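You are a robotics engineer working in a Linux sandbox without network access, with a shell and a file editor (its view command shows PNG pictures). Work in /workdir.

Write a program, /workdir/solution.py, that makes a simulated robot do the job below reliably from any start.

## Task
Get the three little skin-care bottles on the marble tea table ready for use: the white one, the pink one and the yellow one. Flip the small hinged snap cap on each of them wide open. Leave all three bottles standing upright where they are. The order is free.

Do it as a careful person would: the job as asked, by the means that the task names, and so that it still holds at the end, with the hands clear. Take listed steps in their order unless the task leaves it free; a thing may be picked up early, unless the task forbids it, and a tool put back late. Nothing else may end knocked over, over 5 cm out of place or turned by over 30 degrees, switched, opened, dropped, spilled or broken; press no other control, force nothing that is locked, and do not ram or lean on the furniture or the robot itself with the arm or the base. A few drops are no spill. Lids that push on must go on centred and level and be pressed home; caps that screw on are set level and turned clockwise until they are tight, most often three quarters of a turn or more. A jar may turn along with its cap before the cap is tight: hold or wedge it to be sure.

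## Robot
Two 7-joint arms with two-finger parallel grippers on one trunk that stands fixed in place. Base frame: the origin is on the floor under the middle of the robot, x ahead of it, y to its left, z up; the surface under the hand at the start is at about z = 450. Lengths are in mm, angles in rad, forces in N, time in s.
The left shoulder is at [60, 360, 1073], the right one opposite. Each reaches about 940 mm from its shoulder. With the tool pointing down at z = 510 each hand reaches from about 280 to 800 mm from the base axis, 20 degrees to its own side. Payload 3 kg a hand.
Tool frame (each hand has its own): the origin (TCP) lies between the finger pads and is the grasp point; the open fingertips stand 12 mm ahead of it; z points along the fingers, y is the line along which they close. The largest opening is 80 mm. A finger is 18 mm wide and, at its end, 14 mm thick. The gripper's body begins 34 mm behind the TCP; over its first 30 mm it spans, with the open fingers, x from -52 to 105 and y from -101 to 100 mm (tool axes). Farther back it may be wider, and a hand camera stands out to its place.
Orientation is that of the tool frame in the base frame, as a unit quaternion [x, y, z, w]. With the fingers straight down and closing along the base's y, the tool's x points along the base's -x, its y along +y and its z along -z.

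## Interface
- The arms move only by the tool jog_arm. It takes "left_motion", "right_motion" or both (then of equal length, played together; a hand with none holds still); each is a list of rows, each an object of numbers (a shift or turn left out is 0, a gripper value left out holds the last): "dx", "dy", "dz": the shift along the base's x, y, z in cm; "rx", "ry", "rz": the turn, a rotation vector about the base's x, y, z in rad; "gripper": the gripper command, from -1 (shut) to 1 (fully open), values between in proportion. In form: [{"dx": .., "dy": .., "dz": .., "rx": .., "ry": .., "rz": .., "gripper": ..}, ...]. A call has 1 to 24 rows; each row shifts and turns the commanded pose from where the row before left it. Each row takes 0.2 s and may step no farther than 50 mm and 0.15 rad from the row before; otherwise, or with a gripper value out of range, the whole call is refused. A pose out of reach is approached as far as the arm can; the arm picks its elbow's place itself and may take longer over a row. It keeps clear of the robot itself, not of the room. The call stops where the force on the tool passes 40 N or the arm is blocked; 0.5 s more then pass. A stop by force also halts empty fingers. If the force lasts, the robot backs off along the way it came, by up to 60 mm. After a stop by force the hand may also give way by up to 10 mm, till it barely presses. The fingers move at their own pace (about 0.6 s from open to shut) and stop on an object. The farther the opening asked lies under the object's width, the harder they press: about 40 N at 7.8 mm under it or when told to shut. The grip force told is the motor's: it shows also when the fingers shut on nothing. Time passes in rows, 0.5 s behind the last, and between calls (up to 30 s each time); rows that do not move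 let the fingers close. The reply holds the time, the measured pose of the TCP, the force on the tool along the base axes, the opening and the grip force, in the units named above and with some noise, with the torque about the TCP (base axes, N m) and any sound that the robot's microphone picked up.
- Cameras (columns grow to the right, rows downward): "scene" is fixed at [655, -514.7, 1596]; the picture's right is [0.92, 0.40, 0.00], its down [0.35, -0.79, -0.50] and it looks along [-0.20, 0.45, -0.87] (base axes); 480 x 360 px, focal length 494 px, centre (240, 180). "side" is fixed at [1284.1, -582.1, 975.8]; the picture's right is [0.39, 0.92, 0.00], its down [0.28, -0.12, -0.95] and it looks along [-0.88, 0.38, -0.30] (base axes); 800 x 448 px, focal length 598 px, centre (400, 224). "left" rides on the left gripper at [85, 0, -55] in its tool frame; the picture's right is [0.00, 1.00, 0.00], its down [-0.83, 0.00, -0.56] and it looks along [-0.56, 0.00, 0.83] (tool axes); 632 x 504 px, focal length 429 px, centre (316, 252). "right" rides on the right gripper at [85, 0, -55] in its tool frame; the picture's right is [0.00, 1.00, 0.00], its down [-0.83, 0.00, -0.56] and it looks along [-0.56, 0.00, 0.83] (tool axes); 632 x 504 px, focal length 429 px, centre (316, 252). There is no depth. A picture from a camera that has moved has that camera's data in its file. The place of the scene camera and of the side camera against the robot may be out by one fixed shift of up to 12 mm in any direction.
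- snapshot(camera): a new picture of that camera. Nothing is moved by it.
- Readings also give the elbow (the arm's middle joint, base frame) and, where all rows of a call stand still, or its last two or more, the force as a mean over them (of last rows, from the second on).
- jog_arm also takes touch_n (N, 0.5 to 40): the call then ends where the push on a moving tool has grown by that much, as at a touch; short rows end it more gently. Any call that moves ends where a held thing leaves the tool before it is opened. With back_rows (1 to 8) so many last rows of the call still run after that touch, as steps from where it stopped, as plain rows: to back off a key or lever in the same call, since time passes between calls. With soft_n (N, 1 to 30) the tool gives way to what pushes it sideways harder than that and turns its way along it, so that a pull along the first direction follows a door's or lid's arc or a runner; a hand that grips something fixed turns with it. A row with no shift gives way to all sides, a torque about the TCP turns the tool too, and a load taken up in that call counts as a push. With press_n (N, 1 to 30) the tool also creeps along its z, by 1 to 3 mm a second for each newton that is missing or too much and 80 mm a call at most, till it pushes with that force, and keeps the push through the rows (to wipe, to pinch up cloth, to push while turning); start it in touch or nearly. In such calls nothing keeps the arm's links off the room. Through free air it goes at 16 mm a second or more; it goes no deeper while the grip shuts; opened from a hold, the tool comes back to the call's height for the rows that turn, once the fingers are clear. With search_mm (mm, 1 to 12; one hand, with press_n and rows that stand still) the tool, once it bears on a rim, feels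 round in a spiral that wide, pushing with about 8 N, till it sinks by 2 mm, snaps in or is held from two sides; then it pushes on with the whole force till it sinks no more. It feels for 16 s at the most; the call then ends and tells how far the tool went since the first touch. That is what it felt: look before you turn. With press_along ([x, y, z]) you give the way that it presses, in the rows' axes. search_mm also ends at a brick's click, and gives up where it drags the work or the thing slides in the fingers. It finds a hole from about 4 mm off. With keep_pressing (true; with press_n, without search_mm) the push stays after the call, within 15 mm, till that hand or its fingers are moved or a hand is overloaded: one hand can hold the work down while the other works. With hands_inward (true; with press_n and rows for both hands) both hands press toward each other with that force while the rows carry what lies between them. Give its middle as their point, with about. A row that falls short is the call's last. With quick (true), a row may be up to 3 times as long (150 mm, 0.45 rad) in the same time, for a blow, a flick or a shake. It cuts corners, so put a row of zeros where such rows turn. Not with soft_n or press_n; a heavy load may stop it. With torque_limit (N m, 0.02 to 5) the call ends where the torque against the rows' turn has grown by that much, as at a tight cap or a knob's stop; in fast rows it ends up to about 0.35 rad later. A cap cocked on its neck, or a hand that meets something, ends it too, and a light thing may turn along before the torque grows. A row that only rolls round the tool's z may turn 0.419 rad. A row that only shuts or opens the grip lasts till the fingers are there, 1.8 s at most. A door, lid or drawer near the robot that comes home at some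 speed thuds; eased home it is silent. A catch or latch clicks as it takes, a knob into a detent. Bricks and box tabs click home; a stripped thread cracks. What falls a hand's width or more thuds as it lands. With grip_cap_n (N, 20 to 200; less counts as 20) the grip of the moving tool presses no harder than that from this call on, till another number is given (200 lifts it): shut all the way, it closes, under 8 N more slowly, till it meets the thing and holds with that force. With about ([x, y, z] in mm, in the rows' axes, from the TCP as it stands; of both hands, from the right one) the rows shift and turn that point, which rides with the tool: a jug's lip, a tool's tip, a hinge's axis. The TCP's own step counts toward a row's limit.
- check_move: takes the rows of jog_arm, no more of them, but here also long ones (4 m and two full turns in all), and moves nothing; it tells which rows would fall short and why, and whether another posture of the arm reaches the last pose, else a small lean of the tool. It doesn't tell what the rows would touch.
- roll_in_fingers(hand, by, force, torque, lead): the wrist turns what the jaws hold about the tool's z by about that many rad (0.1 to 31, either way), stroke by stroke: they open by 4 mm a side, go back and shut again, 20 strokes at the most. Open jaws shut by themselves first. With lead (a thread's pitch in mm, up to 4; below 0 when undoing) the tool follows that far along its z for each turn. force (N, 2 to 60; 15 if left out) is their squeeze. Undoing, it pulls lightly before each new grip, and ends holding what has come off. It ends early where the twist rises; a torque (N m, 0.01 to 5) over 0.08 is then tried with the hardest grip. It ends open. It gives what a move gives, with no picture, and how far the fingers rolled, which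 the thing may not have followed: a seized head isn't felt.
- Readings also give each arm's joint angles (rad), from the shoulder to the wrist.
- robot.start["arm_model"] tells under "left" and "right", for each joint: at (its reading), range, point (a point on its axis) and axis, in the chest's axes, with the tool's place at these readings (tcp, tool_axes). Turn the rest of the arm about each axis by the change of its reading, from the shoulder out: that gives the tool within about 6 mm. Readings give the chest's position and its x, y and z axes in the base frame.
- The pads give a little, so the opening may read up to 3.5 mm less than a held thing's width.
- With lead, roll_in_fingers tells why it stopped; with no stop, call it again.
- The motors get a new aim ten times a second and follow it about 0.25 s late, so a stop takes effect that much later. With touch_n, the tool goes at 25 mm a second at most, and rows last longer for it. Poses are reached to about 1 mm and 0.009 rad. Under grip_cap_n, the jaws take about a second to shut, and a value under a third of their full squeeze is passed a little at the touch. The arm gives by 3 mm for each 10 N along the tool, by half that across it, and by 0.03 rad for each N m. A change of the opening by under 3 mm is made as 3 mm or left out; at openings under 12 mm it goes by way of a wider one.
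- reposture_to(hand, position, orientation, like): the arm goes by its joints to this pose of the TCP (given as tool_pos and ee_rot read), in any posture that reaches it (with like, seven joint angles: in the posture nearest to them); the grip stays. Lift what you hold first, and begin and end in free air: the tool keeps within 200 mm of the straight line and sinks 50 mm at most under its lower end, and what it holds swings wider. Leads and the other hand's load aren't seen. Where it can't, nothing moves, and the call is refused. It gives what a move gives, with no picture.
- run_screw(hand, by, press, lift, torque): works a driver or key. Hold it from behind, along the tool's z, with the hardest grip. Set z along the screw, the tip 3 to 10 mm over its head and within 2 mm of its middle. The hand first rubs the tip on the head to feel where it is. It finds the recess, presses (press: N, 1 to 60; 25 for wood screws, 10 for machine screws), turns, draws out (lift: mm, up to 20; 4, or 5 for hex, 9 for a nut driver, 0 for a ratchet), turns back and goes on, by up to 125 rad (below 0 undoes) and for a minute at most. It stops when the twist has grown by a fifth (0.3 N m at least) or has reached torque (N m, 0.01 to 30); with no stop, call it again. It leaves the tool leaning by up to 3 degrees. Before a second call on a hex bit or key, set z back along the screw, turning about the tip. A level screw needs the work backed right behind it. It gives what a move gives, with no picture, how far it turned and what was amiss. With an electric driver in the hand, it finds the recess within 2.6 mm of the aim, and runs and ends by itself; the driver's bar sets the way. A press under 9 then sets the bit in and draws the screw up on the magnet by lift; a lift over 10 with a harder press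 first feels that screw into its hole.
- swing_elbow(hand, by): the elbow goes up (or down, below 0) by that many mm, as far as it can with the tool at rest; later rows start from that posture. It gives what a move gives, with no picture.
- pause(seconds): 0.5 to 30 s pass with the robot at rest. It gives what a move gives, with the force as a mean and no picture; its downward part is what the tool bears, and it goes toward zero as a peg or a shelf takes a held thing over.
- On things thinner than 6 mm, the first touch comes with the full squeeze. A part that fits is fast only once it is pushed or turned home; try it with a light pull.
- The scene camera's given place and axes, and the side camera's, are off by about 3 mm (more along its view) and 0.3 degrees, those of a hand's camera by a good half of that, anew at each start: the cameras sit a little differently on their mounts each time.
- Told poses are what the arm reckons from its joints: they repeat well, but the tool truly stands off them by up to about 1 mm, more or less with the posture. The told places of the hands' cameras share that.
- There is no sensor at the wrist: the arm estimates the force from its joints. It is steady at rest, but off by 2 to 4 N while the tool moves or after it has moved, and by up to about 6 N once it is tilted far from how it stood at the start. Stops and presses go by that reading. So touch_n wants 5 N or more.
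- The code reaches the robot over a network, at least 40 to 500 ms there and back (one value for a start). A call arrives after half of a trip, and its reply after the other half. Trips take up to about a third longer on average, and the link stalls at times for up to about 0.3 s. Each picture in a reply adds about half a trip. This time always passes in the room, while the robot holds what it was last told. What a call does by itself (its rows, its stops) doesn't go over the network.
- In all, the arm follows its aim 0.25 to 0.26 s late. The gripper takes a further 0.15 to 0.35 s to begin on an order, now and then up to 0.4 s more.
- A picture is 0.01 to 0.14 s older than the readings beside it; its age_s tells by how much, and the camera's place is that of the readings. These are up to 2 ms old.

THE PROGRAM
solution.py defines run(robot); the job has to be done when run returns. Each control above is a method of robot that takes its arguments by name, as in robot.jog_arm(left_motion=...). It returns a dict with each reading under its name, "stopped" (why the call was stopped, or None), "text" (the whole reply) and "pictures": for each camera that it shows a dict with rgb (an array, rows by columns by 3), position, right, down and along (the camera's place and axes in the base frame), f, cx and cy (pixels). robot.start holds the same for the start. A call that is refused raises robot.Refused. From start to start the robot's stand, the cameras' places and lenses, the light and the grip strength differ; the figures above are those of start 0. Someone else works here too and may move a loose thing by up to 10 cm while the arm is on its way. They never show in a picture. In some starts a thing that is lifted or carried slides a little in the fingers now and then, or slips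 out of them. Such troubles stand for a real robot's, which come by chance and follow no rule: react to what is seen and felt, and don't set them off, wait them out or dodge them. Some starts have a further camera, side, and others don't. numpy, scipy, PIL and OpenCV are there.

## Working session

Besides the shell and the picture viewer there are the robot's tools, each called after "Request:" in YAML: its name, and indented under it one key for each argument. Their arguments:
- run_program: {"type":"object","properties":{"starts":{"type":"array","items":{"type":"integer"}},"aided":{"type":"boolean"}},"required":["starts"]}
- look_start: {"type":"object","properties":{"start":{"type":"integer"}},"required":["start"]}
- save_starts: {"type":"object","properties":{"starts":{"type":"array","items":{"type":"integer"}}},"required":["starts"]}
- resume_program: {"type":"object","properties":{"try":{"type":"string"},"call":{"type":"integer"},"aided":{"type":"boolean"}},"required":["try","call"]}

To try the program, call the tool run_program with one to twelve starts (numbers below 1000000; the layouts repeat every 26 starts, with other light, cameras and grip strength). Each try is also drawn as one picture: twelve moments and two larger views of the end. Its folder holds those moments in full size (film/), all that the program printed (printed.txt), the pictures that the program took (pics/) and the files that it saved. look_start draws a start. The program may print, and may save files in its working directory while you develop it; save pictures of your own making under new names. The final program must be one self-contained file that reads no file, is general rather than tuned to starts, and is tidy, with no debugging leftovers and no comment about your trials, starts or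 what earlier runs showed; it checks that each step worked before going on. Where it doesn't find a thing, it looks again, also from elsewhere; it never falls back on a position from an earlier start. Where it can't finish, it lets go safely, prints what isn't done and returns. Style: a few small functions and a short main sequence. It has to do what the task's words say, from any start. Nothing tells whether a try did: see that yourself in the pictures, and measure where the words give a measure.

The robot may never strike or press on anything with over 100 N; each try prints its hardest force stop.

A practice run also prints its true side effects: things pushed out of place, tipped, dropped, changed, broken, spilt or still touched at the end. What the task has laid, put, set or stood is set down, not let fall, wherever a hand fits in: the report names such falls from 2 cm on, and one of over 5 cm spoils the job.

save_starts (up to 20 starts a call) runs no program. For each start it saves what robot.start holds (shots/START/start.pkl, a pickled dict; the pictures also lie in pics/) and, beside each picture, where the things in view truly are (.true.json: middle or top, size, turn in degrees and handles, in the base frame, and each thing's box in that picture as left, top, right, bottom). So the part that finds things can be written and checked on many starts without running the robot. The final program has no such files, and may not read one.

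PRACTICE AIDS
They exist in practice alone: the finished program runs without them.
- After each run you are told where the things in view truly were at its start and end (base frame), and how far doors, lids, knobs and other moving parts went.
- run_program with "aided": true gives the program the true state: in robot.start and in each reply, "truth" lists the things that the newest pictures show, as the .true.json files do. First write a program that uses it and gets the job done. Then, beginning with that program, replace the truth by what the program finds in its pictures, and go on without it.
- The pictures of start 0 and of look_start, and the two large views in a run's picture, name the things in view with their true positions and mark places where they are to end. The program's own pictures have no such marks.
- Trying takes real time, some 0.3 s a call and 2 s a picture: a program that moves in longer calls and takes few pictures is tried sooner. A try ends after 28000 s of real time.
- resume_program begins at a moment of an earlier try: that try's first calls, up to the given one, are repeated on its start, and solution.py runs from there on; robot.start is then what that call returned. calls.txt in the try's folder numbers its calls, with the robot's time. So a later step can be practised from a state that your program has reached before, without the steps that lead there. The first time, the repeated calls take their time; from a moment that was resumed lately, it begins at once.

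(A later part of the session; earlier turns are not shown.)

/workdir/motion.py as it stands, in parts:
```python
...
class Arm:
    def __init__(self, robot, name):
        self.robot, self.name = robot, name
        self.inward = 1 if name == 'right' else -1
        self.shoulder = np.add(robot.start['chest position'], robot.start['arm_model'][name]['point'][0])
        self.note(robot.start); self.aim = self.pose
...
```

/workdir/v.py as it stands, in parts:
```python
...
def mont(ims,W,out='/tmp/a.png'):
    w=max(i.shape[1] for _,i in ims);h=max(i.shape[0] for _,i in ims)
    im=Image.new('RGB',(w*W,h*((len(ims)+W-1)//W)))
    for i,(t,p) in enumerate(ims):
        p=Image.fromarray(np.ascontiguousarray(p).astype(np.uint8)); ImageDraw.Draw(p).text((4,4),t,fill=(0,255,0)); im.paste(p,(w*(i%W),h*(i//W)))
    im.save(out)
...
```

```bash
cd /workdir && cat > vision.py <<'E'
import cv2
import numpy as np
UP = np.array([0.0, 0.0, 1.0])
def level(a): return np.stack([np.cos(a), np.sin(a), np.zeros_like(a)], -1)

CAP_RADIUS, LID_HEIGHT, COLLAR_HEIGHT = 16.0, 10.0, 19.0
HINGE = np.array([-16.5, 0.0, 0.0])
TAB_TIP, TAB_HALF, TAB_UNDER = 22.0, 7.0, 6.0

def prism_edges(corners, low, high, sharp):
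    """Edges of an upright prism: rows of start, end and the normals of the two faces that meet there."""
    edges = []
    sides = np.cross(np.roll(corners, -1, 0) - corners, UP)
    for i, (a, b) in enumerate(zip(corners, np.roll(corners, -1, 0))):
        edges += [(a + UP*high, b + UP*high, sides[i], UP, 1), (a + UP*low, b + UP*low, sides[i], -UP, 1)]
        heights = np.linspace(low, high, int((high - low)/4) + 2)
        edges += [(a + UP*p, a + UP*q, sides[i-1], sides[i], sharp[i]) for p, q in zip(heights, heights[1:])]
    return [np.array(part) for part in zip(*edges)]

def make_model(R=CAP_RADIUS, LH=LID_HEIGHT, CH=COLLAR_HEIGHT, TT=TAB_TIP, TH=TAB_HALF, TU=TAB_UNDER, RC=CAP_RADIUS):
    ring = level(np.arange(28)*2*np.pi/28)
    lid = prism_edges(ring*R, 0, LH, [0]*28)
    keep = ~((lid[0][:,2] == LH) & (lid[0][:,0]+lid[1][:,0] > 2*np.sqrt(R*R-TH*TH)) & (lid[1][:,2] == LH))
    root = np.sqrt(R*R-TH*TH); mid=(root+TT)/2
    outline = np.array([[root,-TH,0],[mid,-TH,0],[TT,-TH,0],[TT,-TH/2,0],[TT,0,0],[TT,TH/2,0],[TT,TH,0],[mid,TH,0],[root,TH,0]])
    tab = prism_edges(outline, TU, LH, [1,0,1,0,0,0,1,0,1])
    kt = np.linalg.norm(tab[0]-tab[1],axis=1) < 10
    return [np.concatenate([a[keep], b[kt]]) for a, b in zip(lid, tab)], prism_edges(ring*RC, -CH, 0, [0]*28)
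LID, COLLAR = make_model()

def spin(angles, axis):
    from scipy.spatial.transform import Rotation
    return Rotation.from_rotvec(np.outer(angles, axis)).as_matrix()

class View:
    def __init__(self, picture):
        self.rgb = np.asarray(picture['rgb'], np.float32)
        self.eye = np.array(picture['position'], float)
        axes = np.array([picture['right'], picture['down'], picture['along']], float)
        self.matrix = np.array([[picture['f'],0,picture['cx']-0.5],[0,picture['f'],picture['cy']-0.5],[0,0,1]]) @ axes
        shade = cv2.GaussianBlur(np.log(self.rgb + 20), (0,0), 1.0)
        slope = cv2.Sobel(shade, -1, 1, 0) + 1j*cv2.Sobel(shade, -1, 0, 1)
        energy = (abs(slope)**2).sum(2)
        field = (slope**2).sum(2) / (np.sqrt(energy*cv2.GaussianBlur(energy, (0,0), 3)) + FLOOR*np.median(energy))
        self.field = np.dstack([field.real, field.imag]).astype(np.float32); self.blurred = {}
    def pixels(self, points):
        p = (points - self.eye) @ self.matrix.T
        return (p[...,0] + 1j*p[...,1]) / np.maximum(p[...,2], 1)
    def support(self, a, b, blur):
        """How well the picture shows an edge from pixel a to pixel b, per unit length."""
        if blur not in self.blurred: self.blurred[blur] = cv2.GaussianBlur(self.field, (0,0), blur)*np.hypot(1, blur/1.5)
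        mid = ((a+b)/2).astype(np.complex64)
        f = cv2.remap(self.blurred[blur], mid.real.copy(), mid.imag.copy(), cv2.INTER_LINEAR)
        d = (b-a)**2; d /= abs(d) + 1e-9
        return -(f[...,0]*d.real + f[...,1]*d.imag)
FLOOR=4

def cap_edges(caps, eye, model=None):
    """caps: rows of x, y, z (top of collar), heading, lid angle, tilt"""
    lid, collar = model or (LID, COLLAR)
    heading = spin(caps[:,3], UP)
    hinge = caps[:,:3] + heading @ HINGE
    out = []
    R_lid = heading @ spin(caps[:,4]+caps[:,5], [0,-1,0]); R_col = heading @ spin(caps[:,5], [0,-1,0])
    for (a, b, n1, n2, sharp), R in ((lid, R_lid), (collar, R_col)):
        local = np.einsum('hji,hj->hi', R, eye - hinge) + HINGE
        f1 = local @ n1.T > (a*n1).sum(1); f2 = local @ n2.T > (a*n2).sum(1)
        seen = np.where(sharp, f1 | f2, f1 != f2)
        A = hinge[:,None] + (a-HINGE) @ R.transpose(0,2,1); B = hinge[:,None] + (b-HINGE) @ R.transpose(0,2,1)
        p = ((A+B)/2 - hinge[:,None]) @ R_lid + HINGE; e = (np.einsum('hji,hj->hi', R_lid, eye - hinge) + HINGE)[:,None]
        for z in (0.5, LID_HEIGHT/2, LID_HEIGHT):
            t = (z - p[...,2]) / (e[...,2] - p[...,2] + 1e-9)
            seen &= ~((t > 1e-3) & (np.linalg.norm(p[...,:2] + t[...,None]*(e-p)[...,:2], axis=-1) < CAP_RADIUS - 0.4))
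        out.append((A, B, seen))
    return [np.concatenate(x, 1) for x in zip(*out)]

def match(caps, views, blur, model=None):
    total = length = 0
    for view in views:
        A, B, seen = cap_edges(caps, view.eye, model)
        a, b = view.pixels(A), view.pixels(B)
        w = seen*abs(b-a)
        total = total + (w*view.support(a, b, blur)).sum(1)/w.sum(1)
    return total/len(views)

def fit(views, seeds, spread, blurs=(5,4,3,2,1.5,1,1), rng=np.random.default_rng(0), model=None):
    caps = seeds
    for i, blur in enumerate(blurs):
        caps[:,4] = caps[:,4].clip(0, np.radians(150))
        scores = match(caps, views, blur, model)
        order = np.argsort(-scores)[:20]; best = caps[order]
        caps = np.repeat(best, 15, 0); caps += rng.normal(size=caps.shape)*spread*0.7**i; caps[::15] = best
    return best[:8].mean(0), scores[order[0]]
E
cat > data.py <<'E'
import pickle,glob,numpy as np,cv2
from vision import *
KEYS = {'yellow':'baby oil','pink':'face lotion','white':'hand gel'}
def truecap(T,col):
    t = T[KEYS[col]+' bottle lid']; f = -np.cross(np.array(t['axis'],float), UP); h=np.arctan2(f[1],f[0])
    tilt=T.get(KEYS[col]+' bottle',{}).get('tilt',0)
    return np.r_[np.array(t['pivot'])+16.5*level(h), h, np.radians(t['now']), np.radians(tilt)]
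def logs(pat='01[2-9]_*'):
    for f in sorted(glob.glob(f'runs/{pat}/log.pkl')): yield f.split('/')[1], pickle.load(open(f,'rb'))
def draw(view,cap,half=110,zoom=2,col=(0,255,0),model=None):
    A,B,seen=cap_edges(cap[None],view.eye,model); a,b=view.pixels(A)[0],view.pixels(B)[0]; c=view.pixels(cap[:3])
    M=np.array([[zoom,0,(half-c.real)*zoom],[0,zoom,(half-c.imag)*zoom]]); im=cv2.warpAffine(view.rgb,M,(2*half*zoom,)*2).astype(np.uint8)
    P=lambda z:(int(round((z.real-c.real+half)*zoom)),int(round((z.imag-c.imag+half)*zoom)))
    for p,q,s in zip(a,b,seen[0]):
        if s: cv2.line(im,P(p),P(p+(q-p)*0.5),col,1)
    return im
def err(cap,t):
    d=cap-t; f=level(t[3]); return np.r_[d[:3]@f,d[:3]@np.cross(UP,f),d[2],np.degrees((d[3]+np.pi)%(2*np.pi)-np.pi),np.degrees(d[4]),np.degrees(d[5])]
E
cat > t1.py <<'E'
from data import *; from v import mont; import time
rng=np.random.default_rng(1); ims=[]; np.set_printoptions(precision=1,suppress=True,linewidth=150)
for run,L in logs('012_*'):
    for tag,arm,pic,T,*_ in L:
        if 'hover' not in tag: continue
        col=tag.split()[0]; t=truecap(T,col); v=View(pic); t0=time.time()
        seeds=t+np.r_[rng.normal(size=3)*1.5,0,0,0]+rng.normal(size=(1200,6))*[2,2,2,.06,0,0]; seeds[:,4]=rng.uniform(-.2,2.7,1200); seeds[:,5]=0
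        c,s=fit([v],seeds,np.array([1.5,1.5,1.5,.06,.08,0]))
        print(run,tag,err(c,t),round(s,2),round(time.time()-t0,1)); ims.append((run[4:]+' '+tag,draw(v,c,zoom=1,half=130)))
mont(ims,6)
E
python3 t1.py
```

```text
012_start1 yellow hover shut [-1.9 -3.4 -2.6 -1.6  0.1  0. ] 0.99 1.0
012_start1 yellow hover ajar [-0.5 -3.1 -1.9  0.5  0.8  0. ] 1.17 0.4
012_start1 yellow hover up [-0.7 -2.5 -1.4 -0.2  0.4  0. ] 1.12 0.4
012_start1 yellow hover open [-0.5 -2.3 -1.   1.  -0.3  0. ] 1.2 0.4
012_start1 pink hover shut [-2.  -3.3 -2.4 -1.4  0.1  0. ] 0.93 0.3
012_start1 pink hover ajar [-0.7 -2.5 -2.3  1.1  0.3  0. ] 1.12 0.4
012_start1 pink hover up [-0.5 -3.  -2.8 -0.3  0.9  0. ] 1.16 0.4
012_start1 pink hover open [-0.7 -2.5 -2.   1.7  2.9  0. ] 1.15 0.4
012_start1 white hover shut [ 0.9 -2.8  0.2 -0.9  0.   0. ] 0.93 0.3
012_start1 white hover ajar [ 1.4 -3.3 -0.3 -0.1  0.4  0. ] 0.99 0.4
012_start1 white hover up [ 1.4 -3.2 -0.   0.7  0.4  0. ] 0.91 0.4
012_start1 white hover open [ 1.3 -3.  -0.2  1.1 -0.1  0. ] 1.05 0.4
012_start5 yellow hover shut [-1.1 -1.8 -3.2 -1.3  0.2  0. ] 0.97 0.4
012_start5 yellow hover ajar [-1.6 -2.  -3.7 -1.1  0.   0. ] 0.97 0.4
012_start5 pink hover shut [-0.3 -0.  -1.6  0.   0.   0. ] 1.02 0.4
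012_start5 pink hover ajar [ 0.2 -0.  -2.3 -0.6 -0.2  0. ] 1.05 0.4
012_start5 pink hover up [ 0.2  0.4 -3.   0.8  0.4  0. ] 1.02 0.3
012_start5 pink hover open [ 0.4 -0.6 -1.1 -0.9  1.5  0. ] 1.21 0.3
012_start5 white hover shut [ 0.6 -1.4 -2.1 -0.8  0.2  0. ] 0.95 0.3
012_start5 white hover ajar [ 0.4 -1.6 -2.9 -1.3  0.9  0. ] 0.99 0.3
012_start5 white hover up [ 0.3 -1.5 -2.8 -0.5  0.3  0. ] 0.86 0.4
012_start5 white hover open [ 0.2 -0.7 -1.9  1.1  0.   0. ] 1.08 0.3
```

View /tmp/a.png

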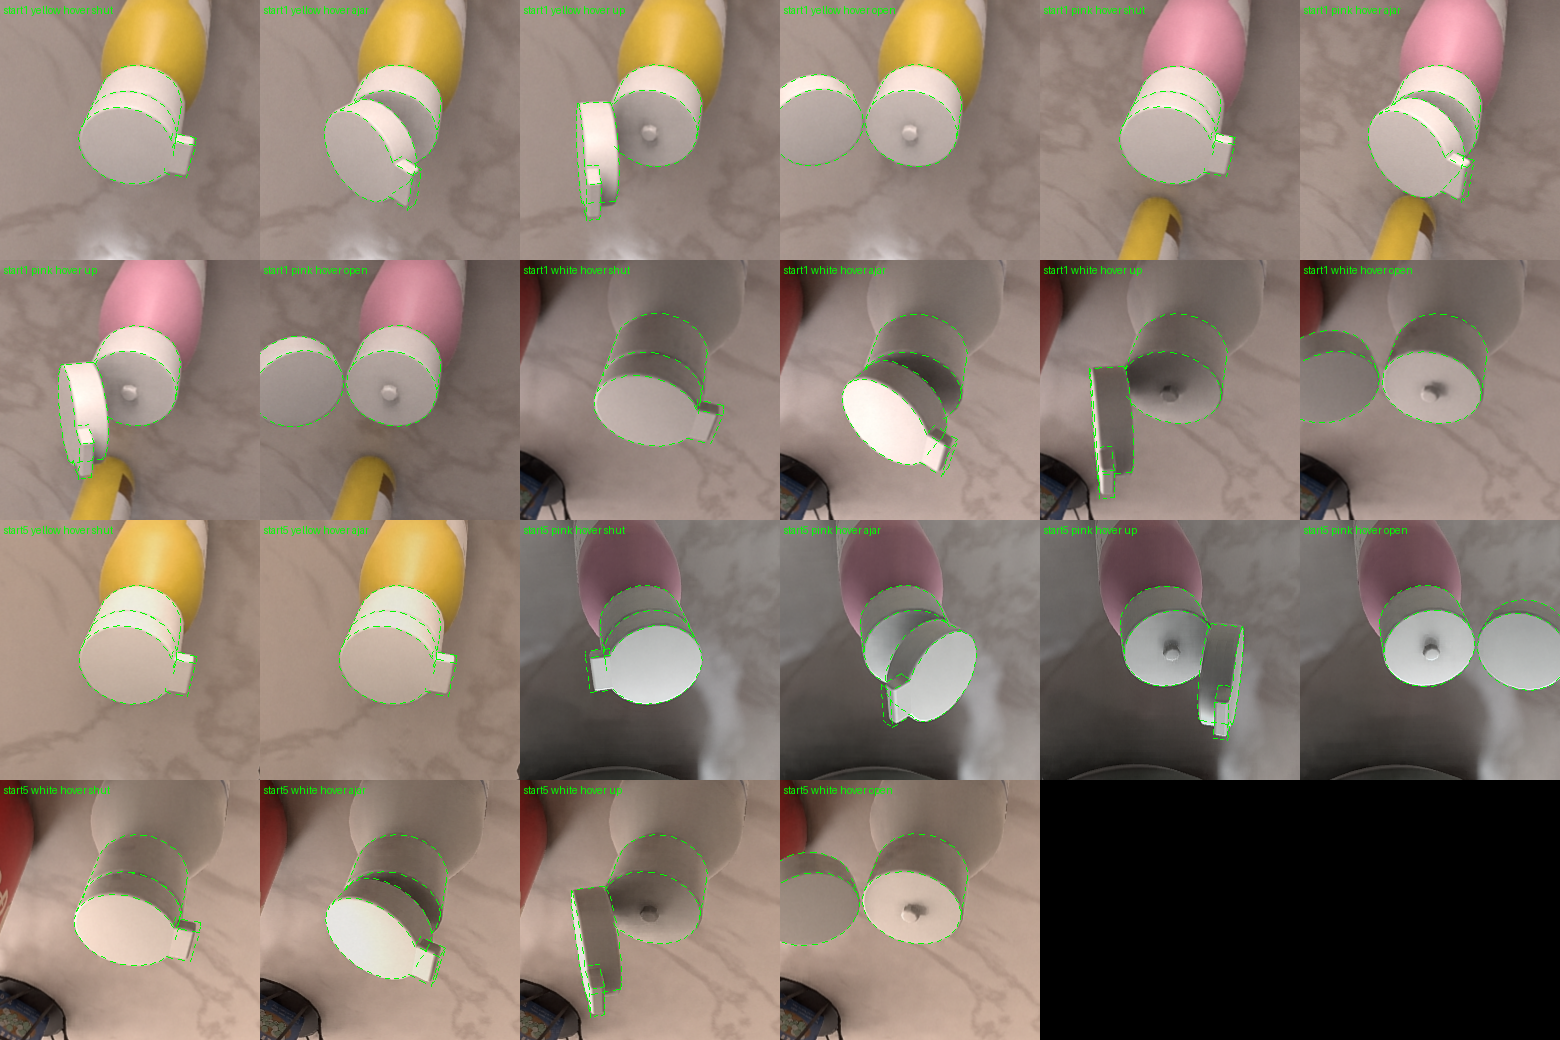

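```bash
cd /workdir && cat > t2.py <<'E'
from data import *; import vision
from scipy.optimize import minimize
np.set_printoptions(precision=2,suppress=True,linewidth=150)
rng=np.random.default_rng(1); S=[]
for run,L in logs('01[26]_*'):
    seen=set()
    for tag,arm,pic,T,*_ in L:
        if 'hover' not in tag or tag in seen: continue
        seen.add(tag); t=truecap(T,tag.split()[0]); t[5]=0; S.append([run,tag,arm,View(pic),t,t.copy()])
P=dict(R=15.7,LH=10,CH=18.6,TT=21,TH=6,TU=6.3,RC=15.7)
def refit(first):
    m=make_model(**P)
    for s in S:
        seeds=s[5]+rng.normal(size=(300,6))*np.array([2,2,2,.05,.03,0])*(1 if first else .2)
        s[5],_=fit([s[3]],seeds,np.array([1.5,1.5,1.5,.06,.08,0])*(1 if first else .3),blurs=(4,3,2,1.5,1,1,1) if first else (1,1,1,1),model=m)
def sc(Q): m=make_model(**Q); return np.mean([match(s[5][None],[s[3]],1,m)[0] for s in S])
for it in range(3):
    refit(it==0)
    for k in ('LH','CH','TT','TH','TU','RC'):
        xs=P[k]+np.linspace(-.6,.6,7); ys=[sc({**P,k:x}) for x in xs]; P[k]=round(float(xs[np.argmax(ys)]),2)
    print(P,sc(P))
E={}
for run,tag,arm,v,t,c in S:
    ray=(t[:3]-v.eye); d=np.linalg.norm(ray); ray/=d
    E.setdefault((run,arm),[]).append(np.r_[(c-t)[:3]@ray,d,err(c,t)[:5]])
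for k,e in E.items(): print(k,len(e),np.mean(e,0),np.std(e,0)[[0,2,3,4]])
print(np.mean([np.mean(e,0) for e in E.values()],0),np.std([np.mean(e,0) for e in E.values()],0))
E
time python3 t2.py
```

```text
{'R': 15.7, 'LH': 10.0, 'CH': 18.4, 'TT': 20.6, 'TH': 6.4, 'TU': 6.3, 'RC': 15.7} 1.0742301943992745
{'R': 15.7, 'LH': 10.0, 'CH': 18.4, 'TT': 20.4, 'TH': 6.4, 'TU': 6.1, 'RC': 15.7} 1.0921591362725618
{'R': 15.7, 'LH': 10.0, 'CH': 18.4, 'TT': 20.4, 'TH': 6.4, 'TU': 6.1, 'RC': 15.7} 1.0962567362163573
('012_start1', 'right') 12 [  0.32 144.04   0.13  -1.19   0.61   0.41   0.02] [0.75 0.98 0.39 0.86]
('012_start5', 'right') 6 [  0.04 140.52   0.23   0.51  -0.56  -0.07  -0.07] [0.24 0.74 0.16 0.27]
('012_start5', 'left') 4 [ -0.55 149.45   0.49  -1.33  -0.34  -0.58   0.19] [0.76 0.24 0.31 0.75]
('016_start10', 'right') 4 [ -1.8  146.88   1.61   0.93   1.35  -0.43   0.11] [0.44 0.68 0.25 0.45]
('016_start10', 'left') 2 [  0.89 147.27  -0.94   1.93   0.41  -0.41   0.2 ] [0.58 0.19 0.19 0.56]
('016_start11', 'right') 4 [ -2.64 147.27   1.08   2.3    1.48  -0.43   0.17] [0.59 0.49 0.68 0.45]
('016_start11', 'left') 2 [ -3.06 147.01  -0.13  -1.36   2.85  -0.55   0.34] [0.91 0.08 0.3  0.92]
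('016_start12', 'right') 4 [ -1.44 140.24   1.71   1.94   0.06  -0.48   0.15] [0.93 0.98 1.   0.51]
('016_start12', 'left') 2 [ -1.07 147.08   1.15   0.59   1.58  -0.74   0.19] [0.72 0.39 0.15 0.83]
('016_start13', 'right') 4 [  0.67 146.11  -2.58   0.48  -0.86  -0.42   0.27] [0.68 0.63 0.58 0.66]
('016_start13', 'left') 2 [ -2.09 146.54  -2.26  -0.21   2.89   0.23  -0.09] [0.41 0.52 0.12 0.54]
('016_start14', 'right') 4 [  0.93 144.06  -2.     1.29  -1.89   0.43   0.36] [0.43 0.8  0.65 0.19]
('016_start14', 'left') 2 [ -0.17 147.92   0.71   0.94   0.79  -1.08  -0.06] [0.84 0.03 0.22 0.9 ]
('016_start15', 'right') 4 [ -2.34 145.5    2.15   0.86   1.95   0.05   0.6 ] [1.05 0.77 0.97 0.53]
('016_start15', 'left') 2 [ -1.6  147.05  -0.34  -0.13   1.98  -0.58   0.01] [0.29 0.6  0.19 0.62]
('016_start16', 'right') 4 [ -1.77 146.    -0.71   1.38   1.3    0.01   0.35] [0.46 0.44 0.74 0.23]
('016_start16', 'left') 2 [ -0.84 146.55  -1.76   0.1    1.4   -0.37  -0.19] [0.51 0.58 0.16 0.62]
('016_start9', 'right') 4 [  0.84 145.46   0.7   -0.29  -0.95   0.4    0.37] [0.8  0.79 0.64 0.51]
('016_start9', 'left') 2 [ -1.15 147.34  -0.65   0.49   1.91  -0.57  -0.04] [0.6  0.38 0.11 0.75]
[ -0.89 145.91  -0.07   0.49   0.84  -0.27   0.15] [1.23 2.25 1.35 1.04 1.29 0.41 0.2 ]
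real	0m45.020s
user	0m40.315s
sys	0m3.990s
```

```bash
cd /workdir && sed -i 's/^CAP_RADIUS, LID_HEIGHT, COLLAR_HEIGHT = .*/CAP_RADIUS, LID_HEIGHT, COLLAR_HEIGHT = 15.8, 10.0, 18.5/; s/^TAB_TIP, TAB_HALF, TAB_UNDER = .*/TAB_TIP, TAB_HALF, TAB_UNDER = 20.6, 6.4, 6.1/' vision.py && python3 - <<'E'
s=open('/workdir/vision.py').read()
a=s.index("        shade = cv2"); b=s.index("    def pixels")
s=s[:a]+"        self.field = edge_field(self.rgb); self.blurred = {}\n"+s[b:]
s=s.replace("class View:",'''def edge_field(rgb):
    shade = cv2.GaussianBlur(np.log(rgb + 20), (0,0), 1.0)
    slope = cv2.Sobel(shade, -1, 1, 0) + 1j*cv2.Sobel(shade, -1, 0, 1)
    energy = (abs(slope)**2).sum(2)
    field = (slope**2).sum(2) / (np.sqrt(energy*cv2.GaussianBlur(energy, (0,0), 3)) + FLOOR*np.median(energy[energy>0]))
    return np.dstack([field.real, field.imag]).astype(np.float32)

class View:''')
s+='''
def discs(view, z, count=8):
    """Middles of the best cap-sized discs on the level plane at height z."""
    x, y = np.meshgrid(*(view.eye[i] + np.arange(-600, 600, 0.8) for i in (0, 1)))
    plane = np.dstack([x, y, np.full_like(x, z)])
    at = view.pixels(plane).astype(np.complex64)
    field = edge_field(cv2.remap(view.rgb, at.real.copy(), at.imag.copy(), cv2.INTER_LINEAR))
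    offset = 0.8*(np.arange(-24, 25) + 1j*np.arange(-24, 25)[:,None])
    ring = np.exp(-(abs(offset) - CAP_RADIUS)**2/1.5); ring = ring/ring.sum()*np.exp(2j*np.angle(offset))
    score = cv2.filter2D(field[...,0], -1, ring.real) + cv2.filter2D(field[...,1], -1, ring.imag)
    score[score < cv2.dilate(score, np.ones((25,25)))] = 0
    best = np.argsort(-score.ravel())[:count]
    return plane.reshape(-1,3)[best], score.ravel()[best]

def tint(view, cap):
    def colours(points):
        at = view.pixels(points[None]).astype(np.complex64)
        return np.log(cv2.remap(view.rgb, at.real.copy(), at.imag.copy(), cv2.INTER_LINEAR, borderMode=cv2.BORDER_REPLICATE)[0] + 5)
    ring = level(np.arange(24)*np.pi/12)
    white = np.median(colours(cap[:3] + 8*ring + UP*LID_HEIGHT), 0)
    body = colours(np.concatenate([cap[:3] + 20*ring - UP*d for d in (40, 55, 70, 85)])) - white
    return np.percentile(body[:,1]-body[:,2], 75), np.percentile(body[:,0]-body[:,1], 75), white
'''
open('/workdir/vision.py','w').write(s)
E
cat > t3.py <<'E'
from data import *; from v import mont; import time
rng=np.random.default_rng(1); ims=[]; np.set_printoptions(precision=1,suppress=True,linewidth=150)
R=[]
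for run,L in logs('01[2346]_*'):
    TT={}
    for e in L[::-1]: TT.update(e[3])
    for k,(tag,arm,pic,T,*_) in enumerate(L):
        if tag!='survey': continue
        v=View(pic); t0=time.time(); truth={c:truecap({**TT,**T},c) for c in KEYS if KEYS[c]+' bottle lid' in TT}
        pts,sc=discs(v,592); hit=set()
        for rank,(p,s0) in enumerate(zip(pts,sc)):
            ray=(p-v.eye)/(p-v.eye)[2]; n=400
            seeds=np.c_[p-10*UP+ray*rng.uniform(-20,20,(n,1))+rng.normal(size=(n,3))*.5,rng.uniform(0,2*np.pi,n),np.zeros((n,2))]
            c,s=fit([v],seeds,np.array([1,1,1,.3,0,0]),blurs=(1.5,1,1,1))
            who=[k for k,t in truth.items() if abs(v.pixels(t[:3])-v.pixels(c[:3]))<12]; who=who[0] if who else None; hit.add(who)
            R.append((run,k,rank,who,s0,s,tint(v,c),err(c,truth[who]) if who else c,v.pixels(c[:3]),draw(v,c,half=50,zoom=2)))
        for c,t in truth.items():
            px=v.pixels(t[:3]+10*UP)
            if c not in hit and 15<px.real<617 and 15<px.imag<490 and not (px.imag>365 and abs(px.real-316)>145): print('missed',run,k,c,np.round(px))
pickle.dump(R,open('/tmp/R.pkl','wb'))
for who in list(KEYS)+[None]:
    r=[x for x in R if x[3]==who]; q=lambda a:np.percentile(a,[0,5,50,95,100]).round(2).tolist()
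    print(who,len(r),'rank',q([x[2] for x in r]),'ring',q([x[4] for x in r]),'fit',q([x[5] for x in r]),'\n   g-b',q([x[6][0] for x in r]),'r-g',q([x[6][1] for x in r]))
    if who: print('   err',[q([x[7][i] for x in r]) for i in (0,2,3)])
bad=sorted([x for x in R if x[3] is None],key=lambda x:-x[5])[:16]; weak=sorted([x for x in R if x[3]],key=lambda x:x[5])[:16]
mont([('%s %.2f %.2f'%(x[0][9:],x[4],x[5]),x[9]) for x in bad+weak],8)
E
time python3 t3.py
```

```text
missed 016_start10 29 white (432+407j)
missed 016_start12 29 white (431+405j)
yellow 46 rank [0.0, 1.0, 2.0, 6.0, 7.0] ring [0.53, 0.56, 0.74, 0.87, 0.89] fit [0.38, 0.49, 0.76, 0.86, 0.88] 
   g-b [0.65, 0.73, 0.83, 0.91, 0.91] r-g [0.12, 0.12, 0.13, 0.14, 0.18]
   err [[-4.0, -2.86, 2.31, 7.52, 9.94], [-12.78, -10.01, 0.73, 23.19, 25.47], [-162.02, -139.32, -1.5, 18.05, 130.11]]
pink 37 rank [0.0, 0.0, 0.0, 5.0, 6.0] ring [0.5, 0.52, 0.95, 1.01, 1.08] fit [0.51, 0.53, 0.78, 0.83, 0.91] 
   g-b [-0.04, -0.01, -0.01, 0.0, 0.01] r-g [0.29, 0.3, 0.31, 0.36, 0.36]
   err [[-5.69, -3.82, -0.29, 1.95, 3.66], [-23.23, -20.54, 2.82, 7.5, 7.9], [-123.42, -90.32, -0.63, 1.88, 30.98]]
white 51 rank [0.0, 0.0, 2.0, 4.5, 7.0] ring [0.5, 0.57, 0.7, 0.82, 0.9] fit [0.38, 0.45, 0.55, 0.66, 0.71] 
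   g-b [0.01, 0.02, 0.03, 0.05, 0.07] r-g [0.02, 0.03, 0.05, 0.07, 0.08]
   err [[-16.89, -13.44, -3.74, 16.2, 19.82], [-22.79, -20.24, 8.9, 12.38, 13.55], [-10.99, -6.24, -0.22, 4.51, 5.63]]
None 346 rank [0.0, 1.0, 4.0, 7.0, 7.0] ring [0.42, 0.44, 0.51, 0.88, 1.01] fit [0.07, 0.16, 0.41, 0.67, 0.88] 
   g-b [-0.9, -0.25, 0.03, 0.66, 0.95] r-g [-1.18, -0.28, 0.02, 1.29, 2.32]
real	1m49.594s
user	1m39.336s
sys	0m10.472s
```

View /tmp/a.png

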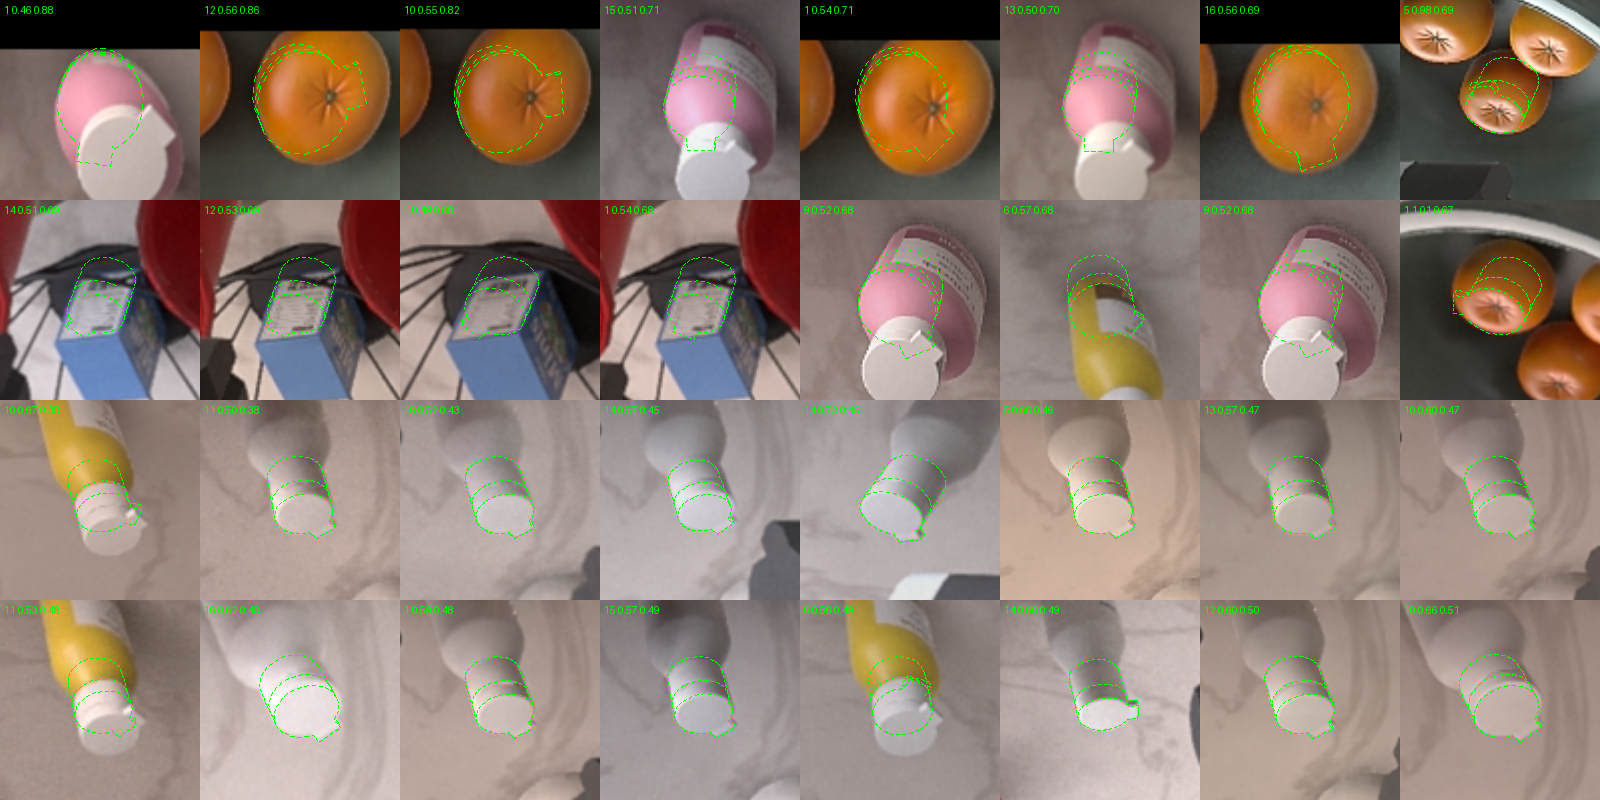

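```bash
cd /workdir && python3 - <<'E'
s=open('/workdir/vision.py').read()
a=s.index("def discs")
s=s[:a]+'''
def discs(view, z, count=6):
    """Middles of the best cap-sized pale discs on the level plane at height z."""
    x, y = np.meshgrid(*(view.eye[i] + np.arange(-560, 560, 0.8) for i in (0, 1)))
    plane = np.dstack([x, y, np.full_like(x, z)])
    at = view.pixels(plane).astype(np.complex64)
    top = cv2.remap(view.rgb, at.real.copy(), at.imag.copy(), cv2.INTER_LINEAR)
    field = edge_field(top)
    offset = 0.8*(np.arange(-24, 25) + 1j*np.arange(-24, 25)[:,None])
    ring = np.exp(-(abs(offset) - CAP_RADIUS)**2/1.5); ring = ring/ring.sum()*np.exp(2j*np.angle(offset))
    score = cv2.filter2D(field[...,0], -1, ring.real) + cv2.filter2D(field[...,1], -1, ring.imag)
    pale = (top.min(2) > 0.65*top.max(2)) & (top.max(2) > 0.6*np.median(view.rgb))
    score *= cv2.blur(pale.astype(np.float32), (21,21)) > 0.9
    score[score < cv2.dilate(score, np.ones((25,25)))] = 0
    best = np.argsort(-score.ravel())[:count]
    return plane.reshape(-1,3)[best][score.ravel()[best] > 0.35]

def tint(view, cap):
    def colours(points):
        at = view.pixels(points[None]).astype(np.complex64)
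        return np.log(cv2.remap(view.rgb, at.real.copy(), at.imag.copy(), cv2.INTER_LINEAR, borderMode=cv2.BORDER_REPLICATE)[0] + 5)
    ring = level(np.arange(24)*np.pi/12)
    white = np.median(colours(cap[:3] + 9*ring + UP*LID_HEIGHT*(cap[4] < 1)), 0)
    body = colours(np.concatenate([cap[:3] + 17*ring - UP*d for d in (40, 55, 70, 85)])) - white
    red, green, blue = body.T
    shares = {'yellow': np.mean((green-blue > 0.35) & (abs(red-green-0.15) < 0.2)),
              'pink': np.mean((abs(green-blue) < 0.15) & (abs(red-green-0.38) < 0.2)),
              'white': np.mean((abs(green-blue) < 0.15) & (abs(red-green) < 0.15))}
    return next((c for c, least in (('yellow',0.2),('pink',0.2),('white',0.85)) if shares[c] > least), None), shares

RNG=np.random.default_rng(0)
def spot(views):
    found=[]
    for p in discs(views[0], 595):
        ray=(p-views[0].eye)/(p-views[0].eye)[2]; n=1500
        place=p+ray*RNG.uniform(-25,25,(n,1))+RNG.normal(size=(n,3))*.7+UP*RNG.choice([-LID_HEIGHT,0,COLLAR_HEIGHT],(n,1),p=[.5,.3,.2])
        seeds=np.c_[place,RNG.uniform(0,2*np.pi,n),RNG.uniform(-2.6,2.6,n),np.zeros(n)]
        cap,score=fit(views,seeds,np.array([1.2,1.2,1.2,.4,.1,0]),blurs=(2,1.5,1.5,1,1,1))
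        found.append((score,*tint(views[0],cap),cap))
    return sorted(found,key=lambda f:-f[0])
'''
s=s.replace("return best[:8].mean(0), scores[order[0]]","return best[0], scores[order[0]]")
open('/workdir/vision.py','w').write(s)
E
cat > t4.py <<'E'
from data import *; from v import mont; import time,sys
from multiprocessing import Pool
np.set_printoptions(precision=1,suppress=True,linewidth=150); cv2.setNumThreads(1)
def one(f):
    run=f.split('/')[1]; L=pickle.load(open(f,'rb')); R=[]; TT={}
    for e in L[::-1]: TT.update(e[3])
    for k,(tag,arm,pic,T,*_) in enumerate(L):
        if tag=='survey': vs=[View(pic)]; kind='survey'
        elif 'inspect0' in tag: vs=[View(pic),View(L[k+1][2])]; kind='inspect'
        else: continue
        v=vs[0]; truth={c:truecap({**TT,**T},c) for c in KEYS if KEYS[c]+' bottle lid' in TT}; hit=set()
        for s,colour,sh,c in spot(vs):
            who=[k for k,t in truth.items() if abs(v.pixels(t[:3])-v.pixels(c[:3]))<8]; who=who[0] if who else None
            if who in hit and who: continue
            hit.add(who); R.append((run,kind if kind=='survey' or who in (None,tag.split()[0]) else 'other',who,colour,s,sh,err(c,truth[who]) if who else c,draw(v,c,half=50,zoom=2)))
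        for c,t in truth.items():
            px=v.pixels(t[:3]+10*UP)
            if c not in hit and 15<px.real<617 and 15<px.imag<490 and not (px.imag>365 and abs(px.real-316)>145): print('missed',run,tag,k,c,np.round(px),round(t[4],1))
    return R
R=sum(Pool(2).map(one,sorted(glob.glob('runs/%s/log.pkl'%sys.argv[1]))),[])
q=lambda a:np.percentile(a,[0,5,50,95,100]).round(2).tolist()
for kind in ('survey','inspect'):
  for who in list(KEYS)+[None]:
    r=[x for x in R if x[2]==who and x[1]==kind and (who or x[3])]
    if not r: continue
    print(kind,who,len(r),'wrong colour',sum(x[3]!=who for x in r),'fit',q([x[4] for x in r]),'share',q([x[5][who] for x in r]) if who else [round(max([x[4] for x in r if x[3]==c]+[0]),2) for c in KEYS])
    if who: print('   err',[q([x[6][i] for x in r])[::2] for i in range(5)])
bad=sorted([x for x in R if x[2] is None and x[3]],key=lambda x:-x[4])[:16]; weak=sorted([x for x in R if x[2] and x[1]!='other'],key=lambda x:x[4]-(x[2]!=x[3])-(abs(x[6][3])>20))[:16]
mont([('%s %s %s %.2f'%(x[0][9:],x[1],x[3],x[4]),x[7]) for x in bad+weak],8)
E
export OMP_NUM_THREADS=1 OPENBLAS_NUM_THREADS=1; time python3 t4.py '01[2346]_*'
```

```text
missed 016_start13 survey 27 white (401+424j) -0.0
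missed 016_start14 white inspect0 11 white (339+260j) -0.0
missed 012_start1 pink inspect0 20 yellow (349+461j) 2.6
missed 016_start15 survey 24 white (400+422j) -0.0
missed 016_start9 survey 25 white (372+441j) -0.0
survey yellow 30 wrong colour 0 fit [0.7, 0.73, 0.8, 0.89, 0.89] share [0.55, 0.56, 0.74, 0.8, 0.8]
   err [[-4.49, -0.33, 10.5], [-5.63, 1.16, 7.93], [-6.21, 1.58, 28.95], [-76.97, -0.98, 3.27], [-27.28, 0.55, 2.13]]
survey pink 30 wrong colour 0 fit [0.66, 0.71, 0.81, 0.84, 1.01] share [0.41, 0.46, 0.65, 0.74, 0.77]
   err [[-14.11, 0.07, 3.54], [-3.4, 1.71, 9.24], [-17.48, 3.29, 22.91], [-149.43, -0.3, 153.66], [0.0, 0.53, 43.06]]
survey white 50 wrong colour 0 fit [0.44, 0.46, 0.56, 0.71, 0.8] share [1.0, 1.0, 1.0, 1.0, 1.0]
   err [[-18.59, -4.46, 21.02], [-30.76, 4.88, 16.14], [-24.95, 7.07, 19.28], [-90.61, 0.09, 143.14], [0.0, 0.06, 146.26]]
survey None 104 wrong colour 104 fit [0.24, 0.33, 0.52, 0.67, 0.76] share [np.float64(0.76), np.float64(0.67), np.float64(0.68)]
inspect yellow 18 wrong colour 0 fit [0.66, 0.72, 0.96, 1.0, 1.01] share [0.69, 0.71, 0.76, 0.79, 0.8]
   err [[-2.26, -0.33, 1.46], [-0.98, 0.23, 2.26], [-4.45, -0.89, 3.07], [-2.37, -0.83, 2.34], [0.0, 0.69, 4.2]]
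inspect pink 10 wrong colour 0 fit [0.71, 0.72, 0.9, 0.95, 0.95] share [0.65, 0.66, 0.7, 0.75, 0.77]
   err [[-2.89, -1.28, 0.72], [-0.53, 0.73, 1.61], [-2.25, 2.26, 4.15], [-3.18, -0.59, 1.01], [0.0, 0.0, 1.88]]
inspect white 17 wrong colour 0 fit [0.6, 0.61, 0.72, 0.81, 0.82] share [1.0, 1.0, 1.0, 1.0, 1.0]
   err [[-2.53, 0.25, 1.96], [-3.43, -0.65, 0.59], [-3.75, -0.31, 3.86], [-2.09, -0.38, 1.76], [0.0, 0.0, 1.45]]
inspect None 208 wrong colour 208 fit [0.06, 0.11, 0.25, 0.52, 0.63] share [np.float64(0.57), 0, np.float64(0.63)]
real	3m2.380s
user	4m58.605s
sys	0m15.047s
```

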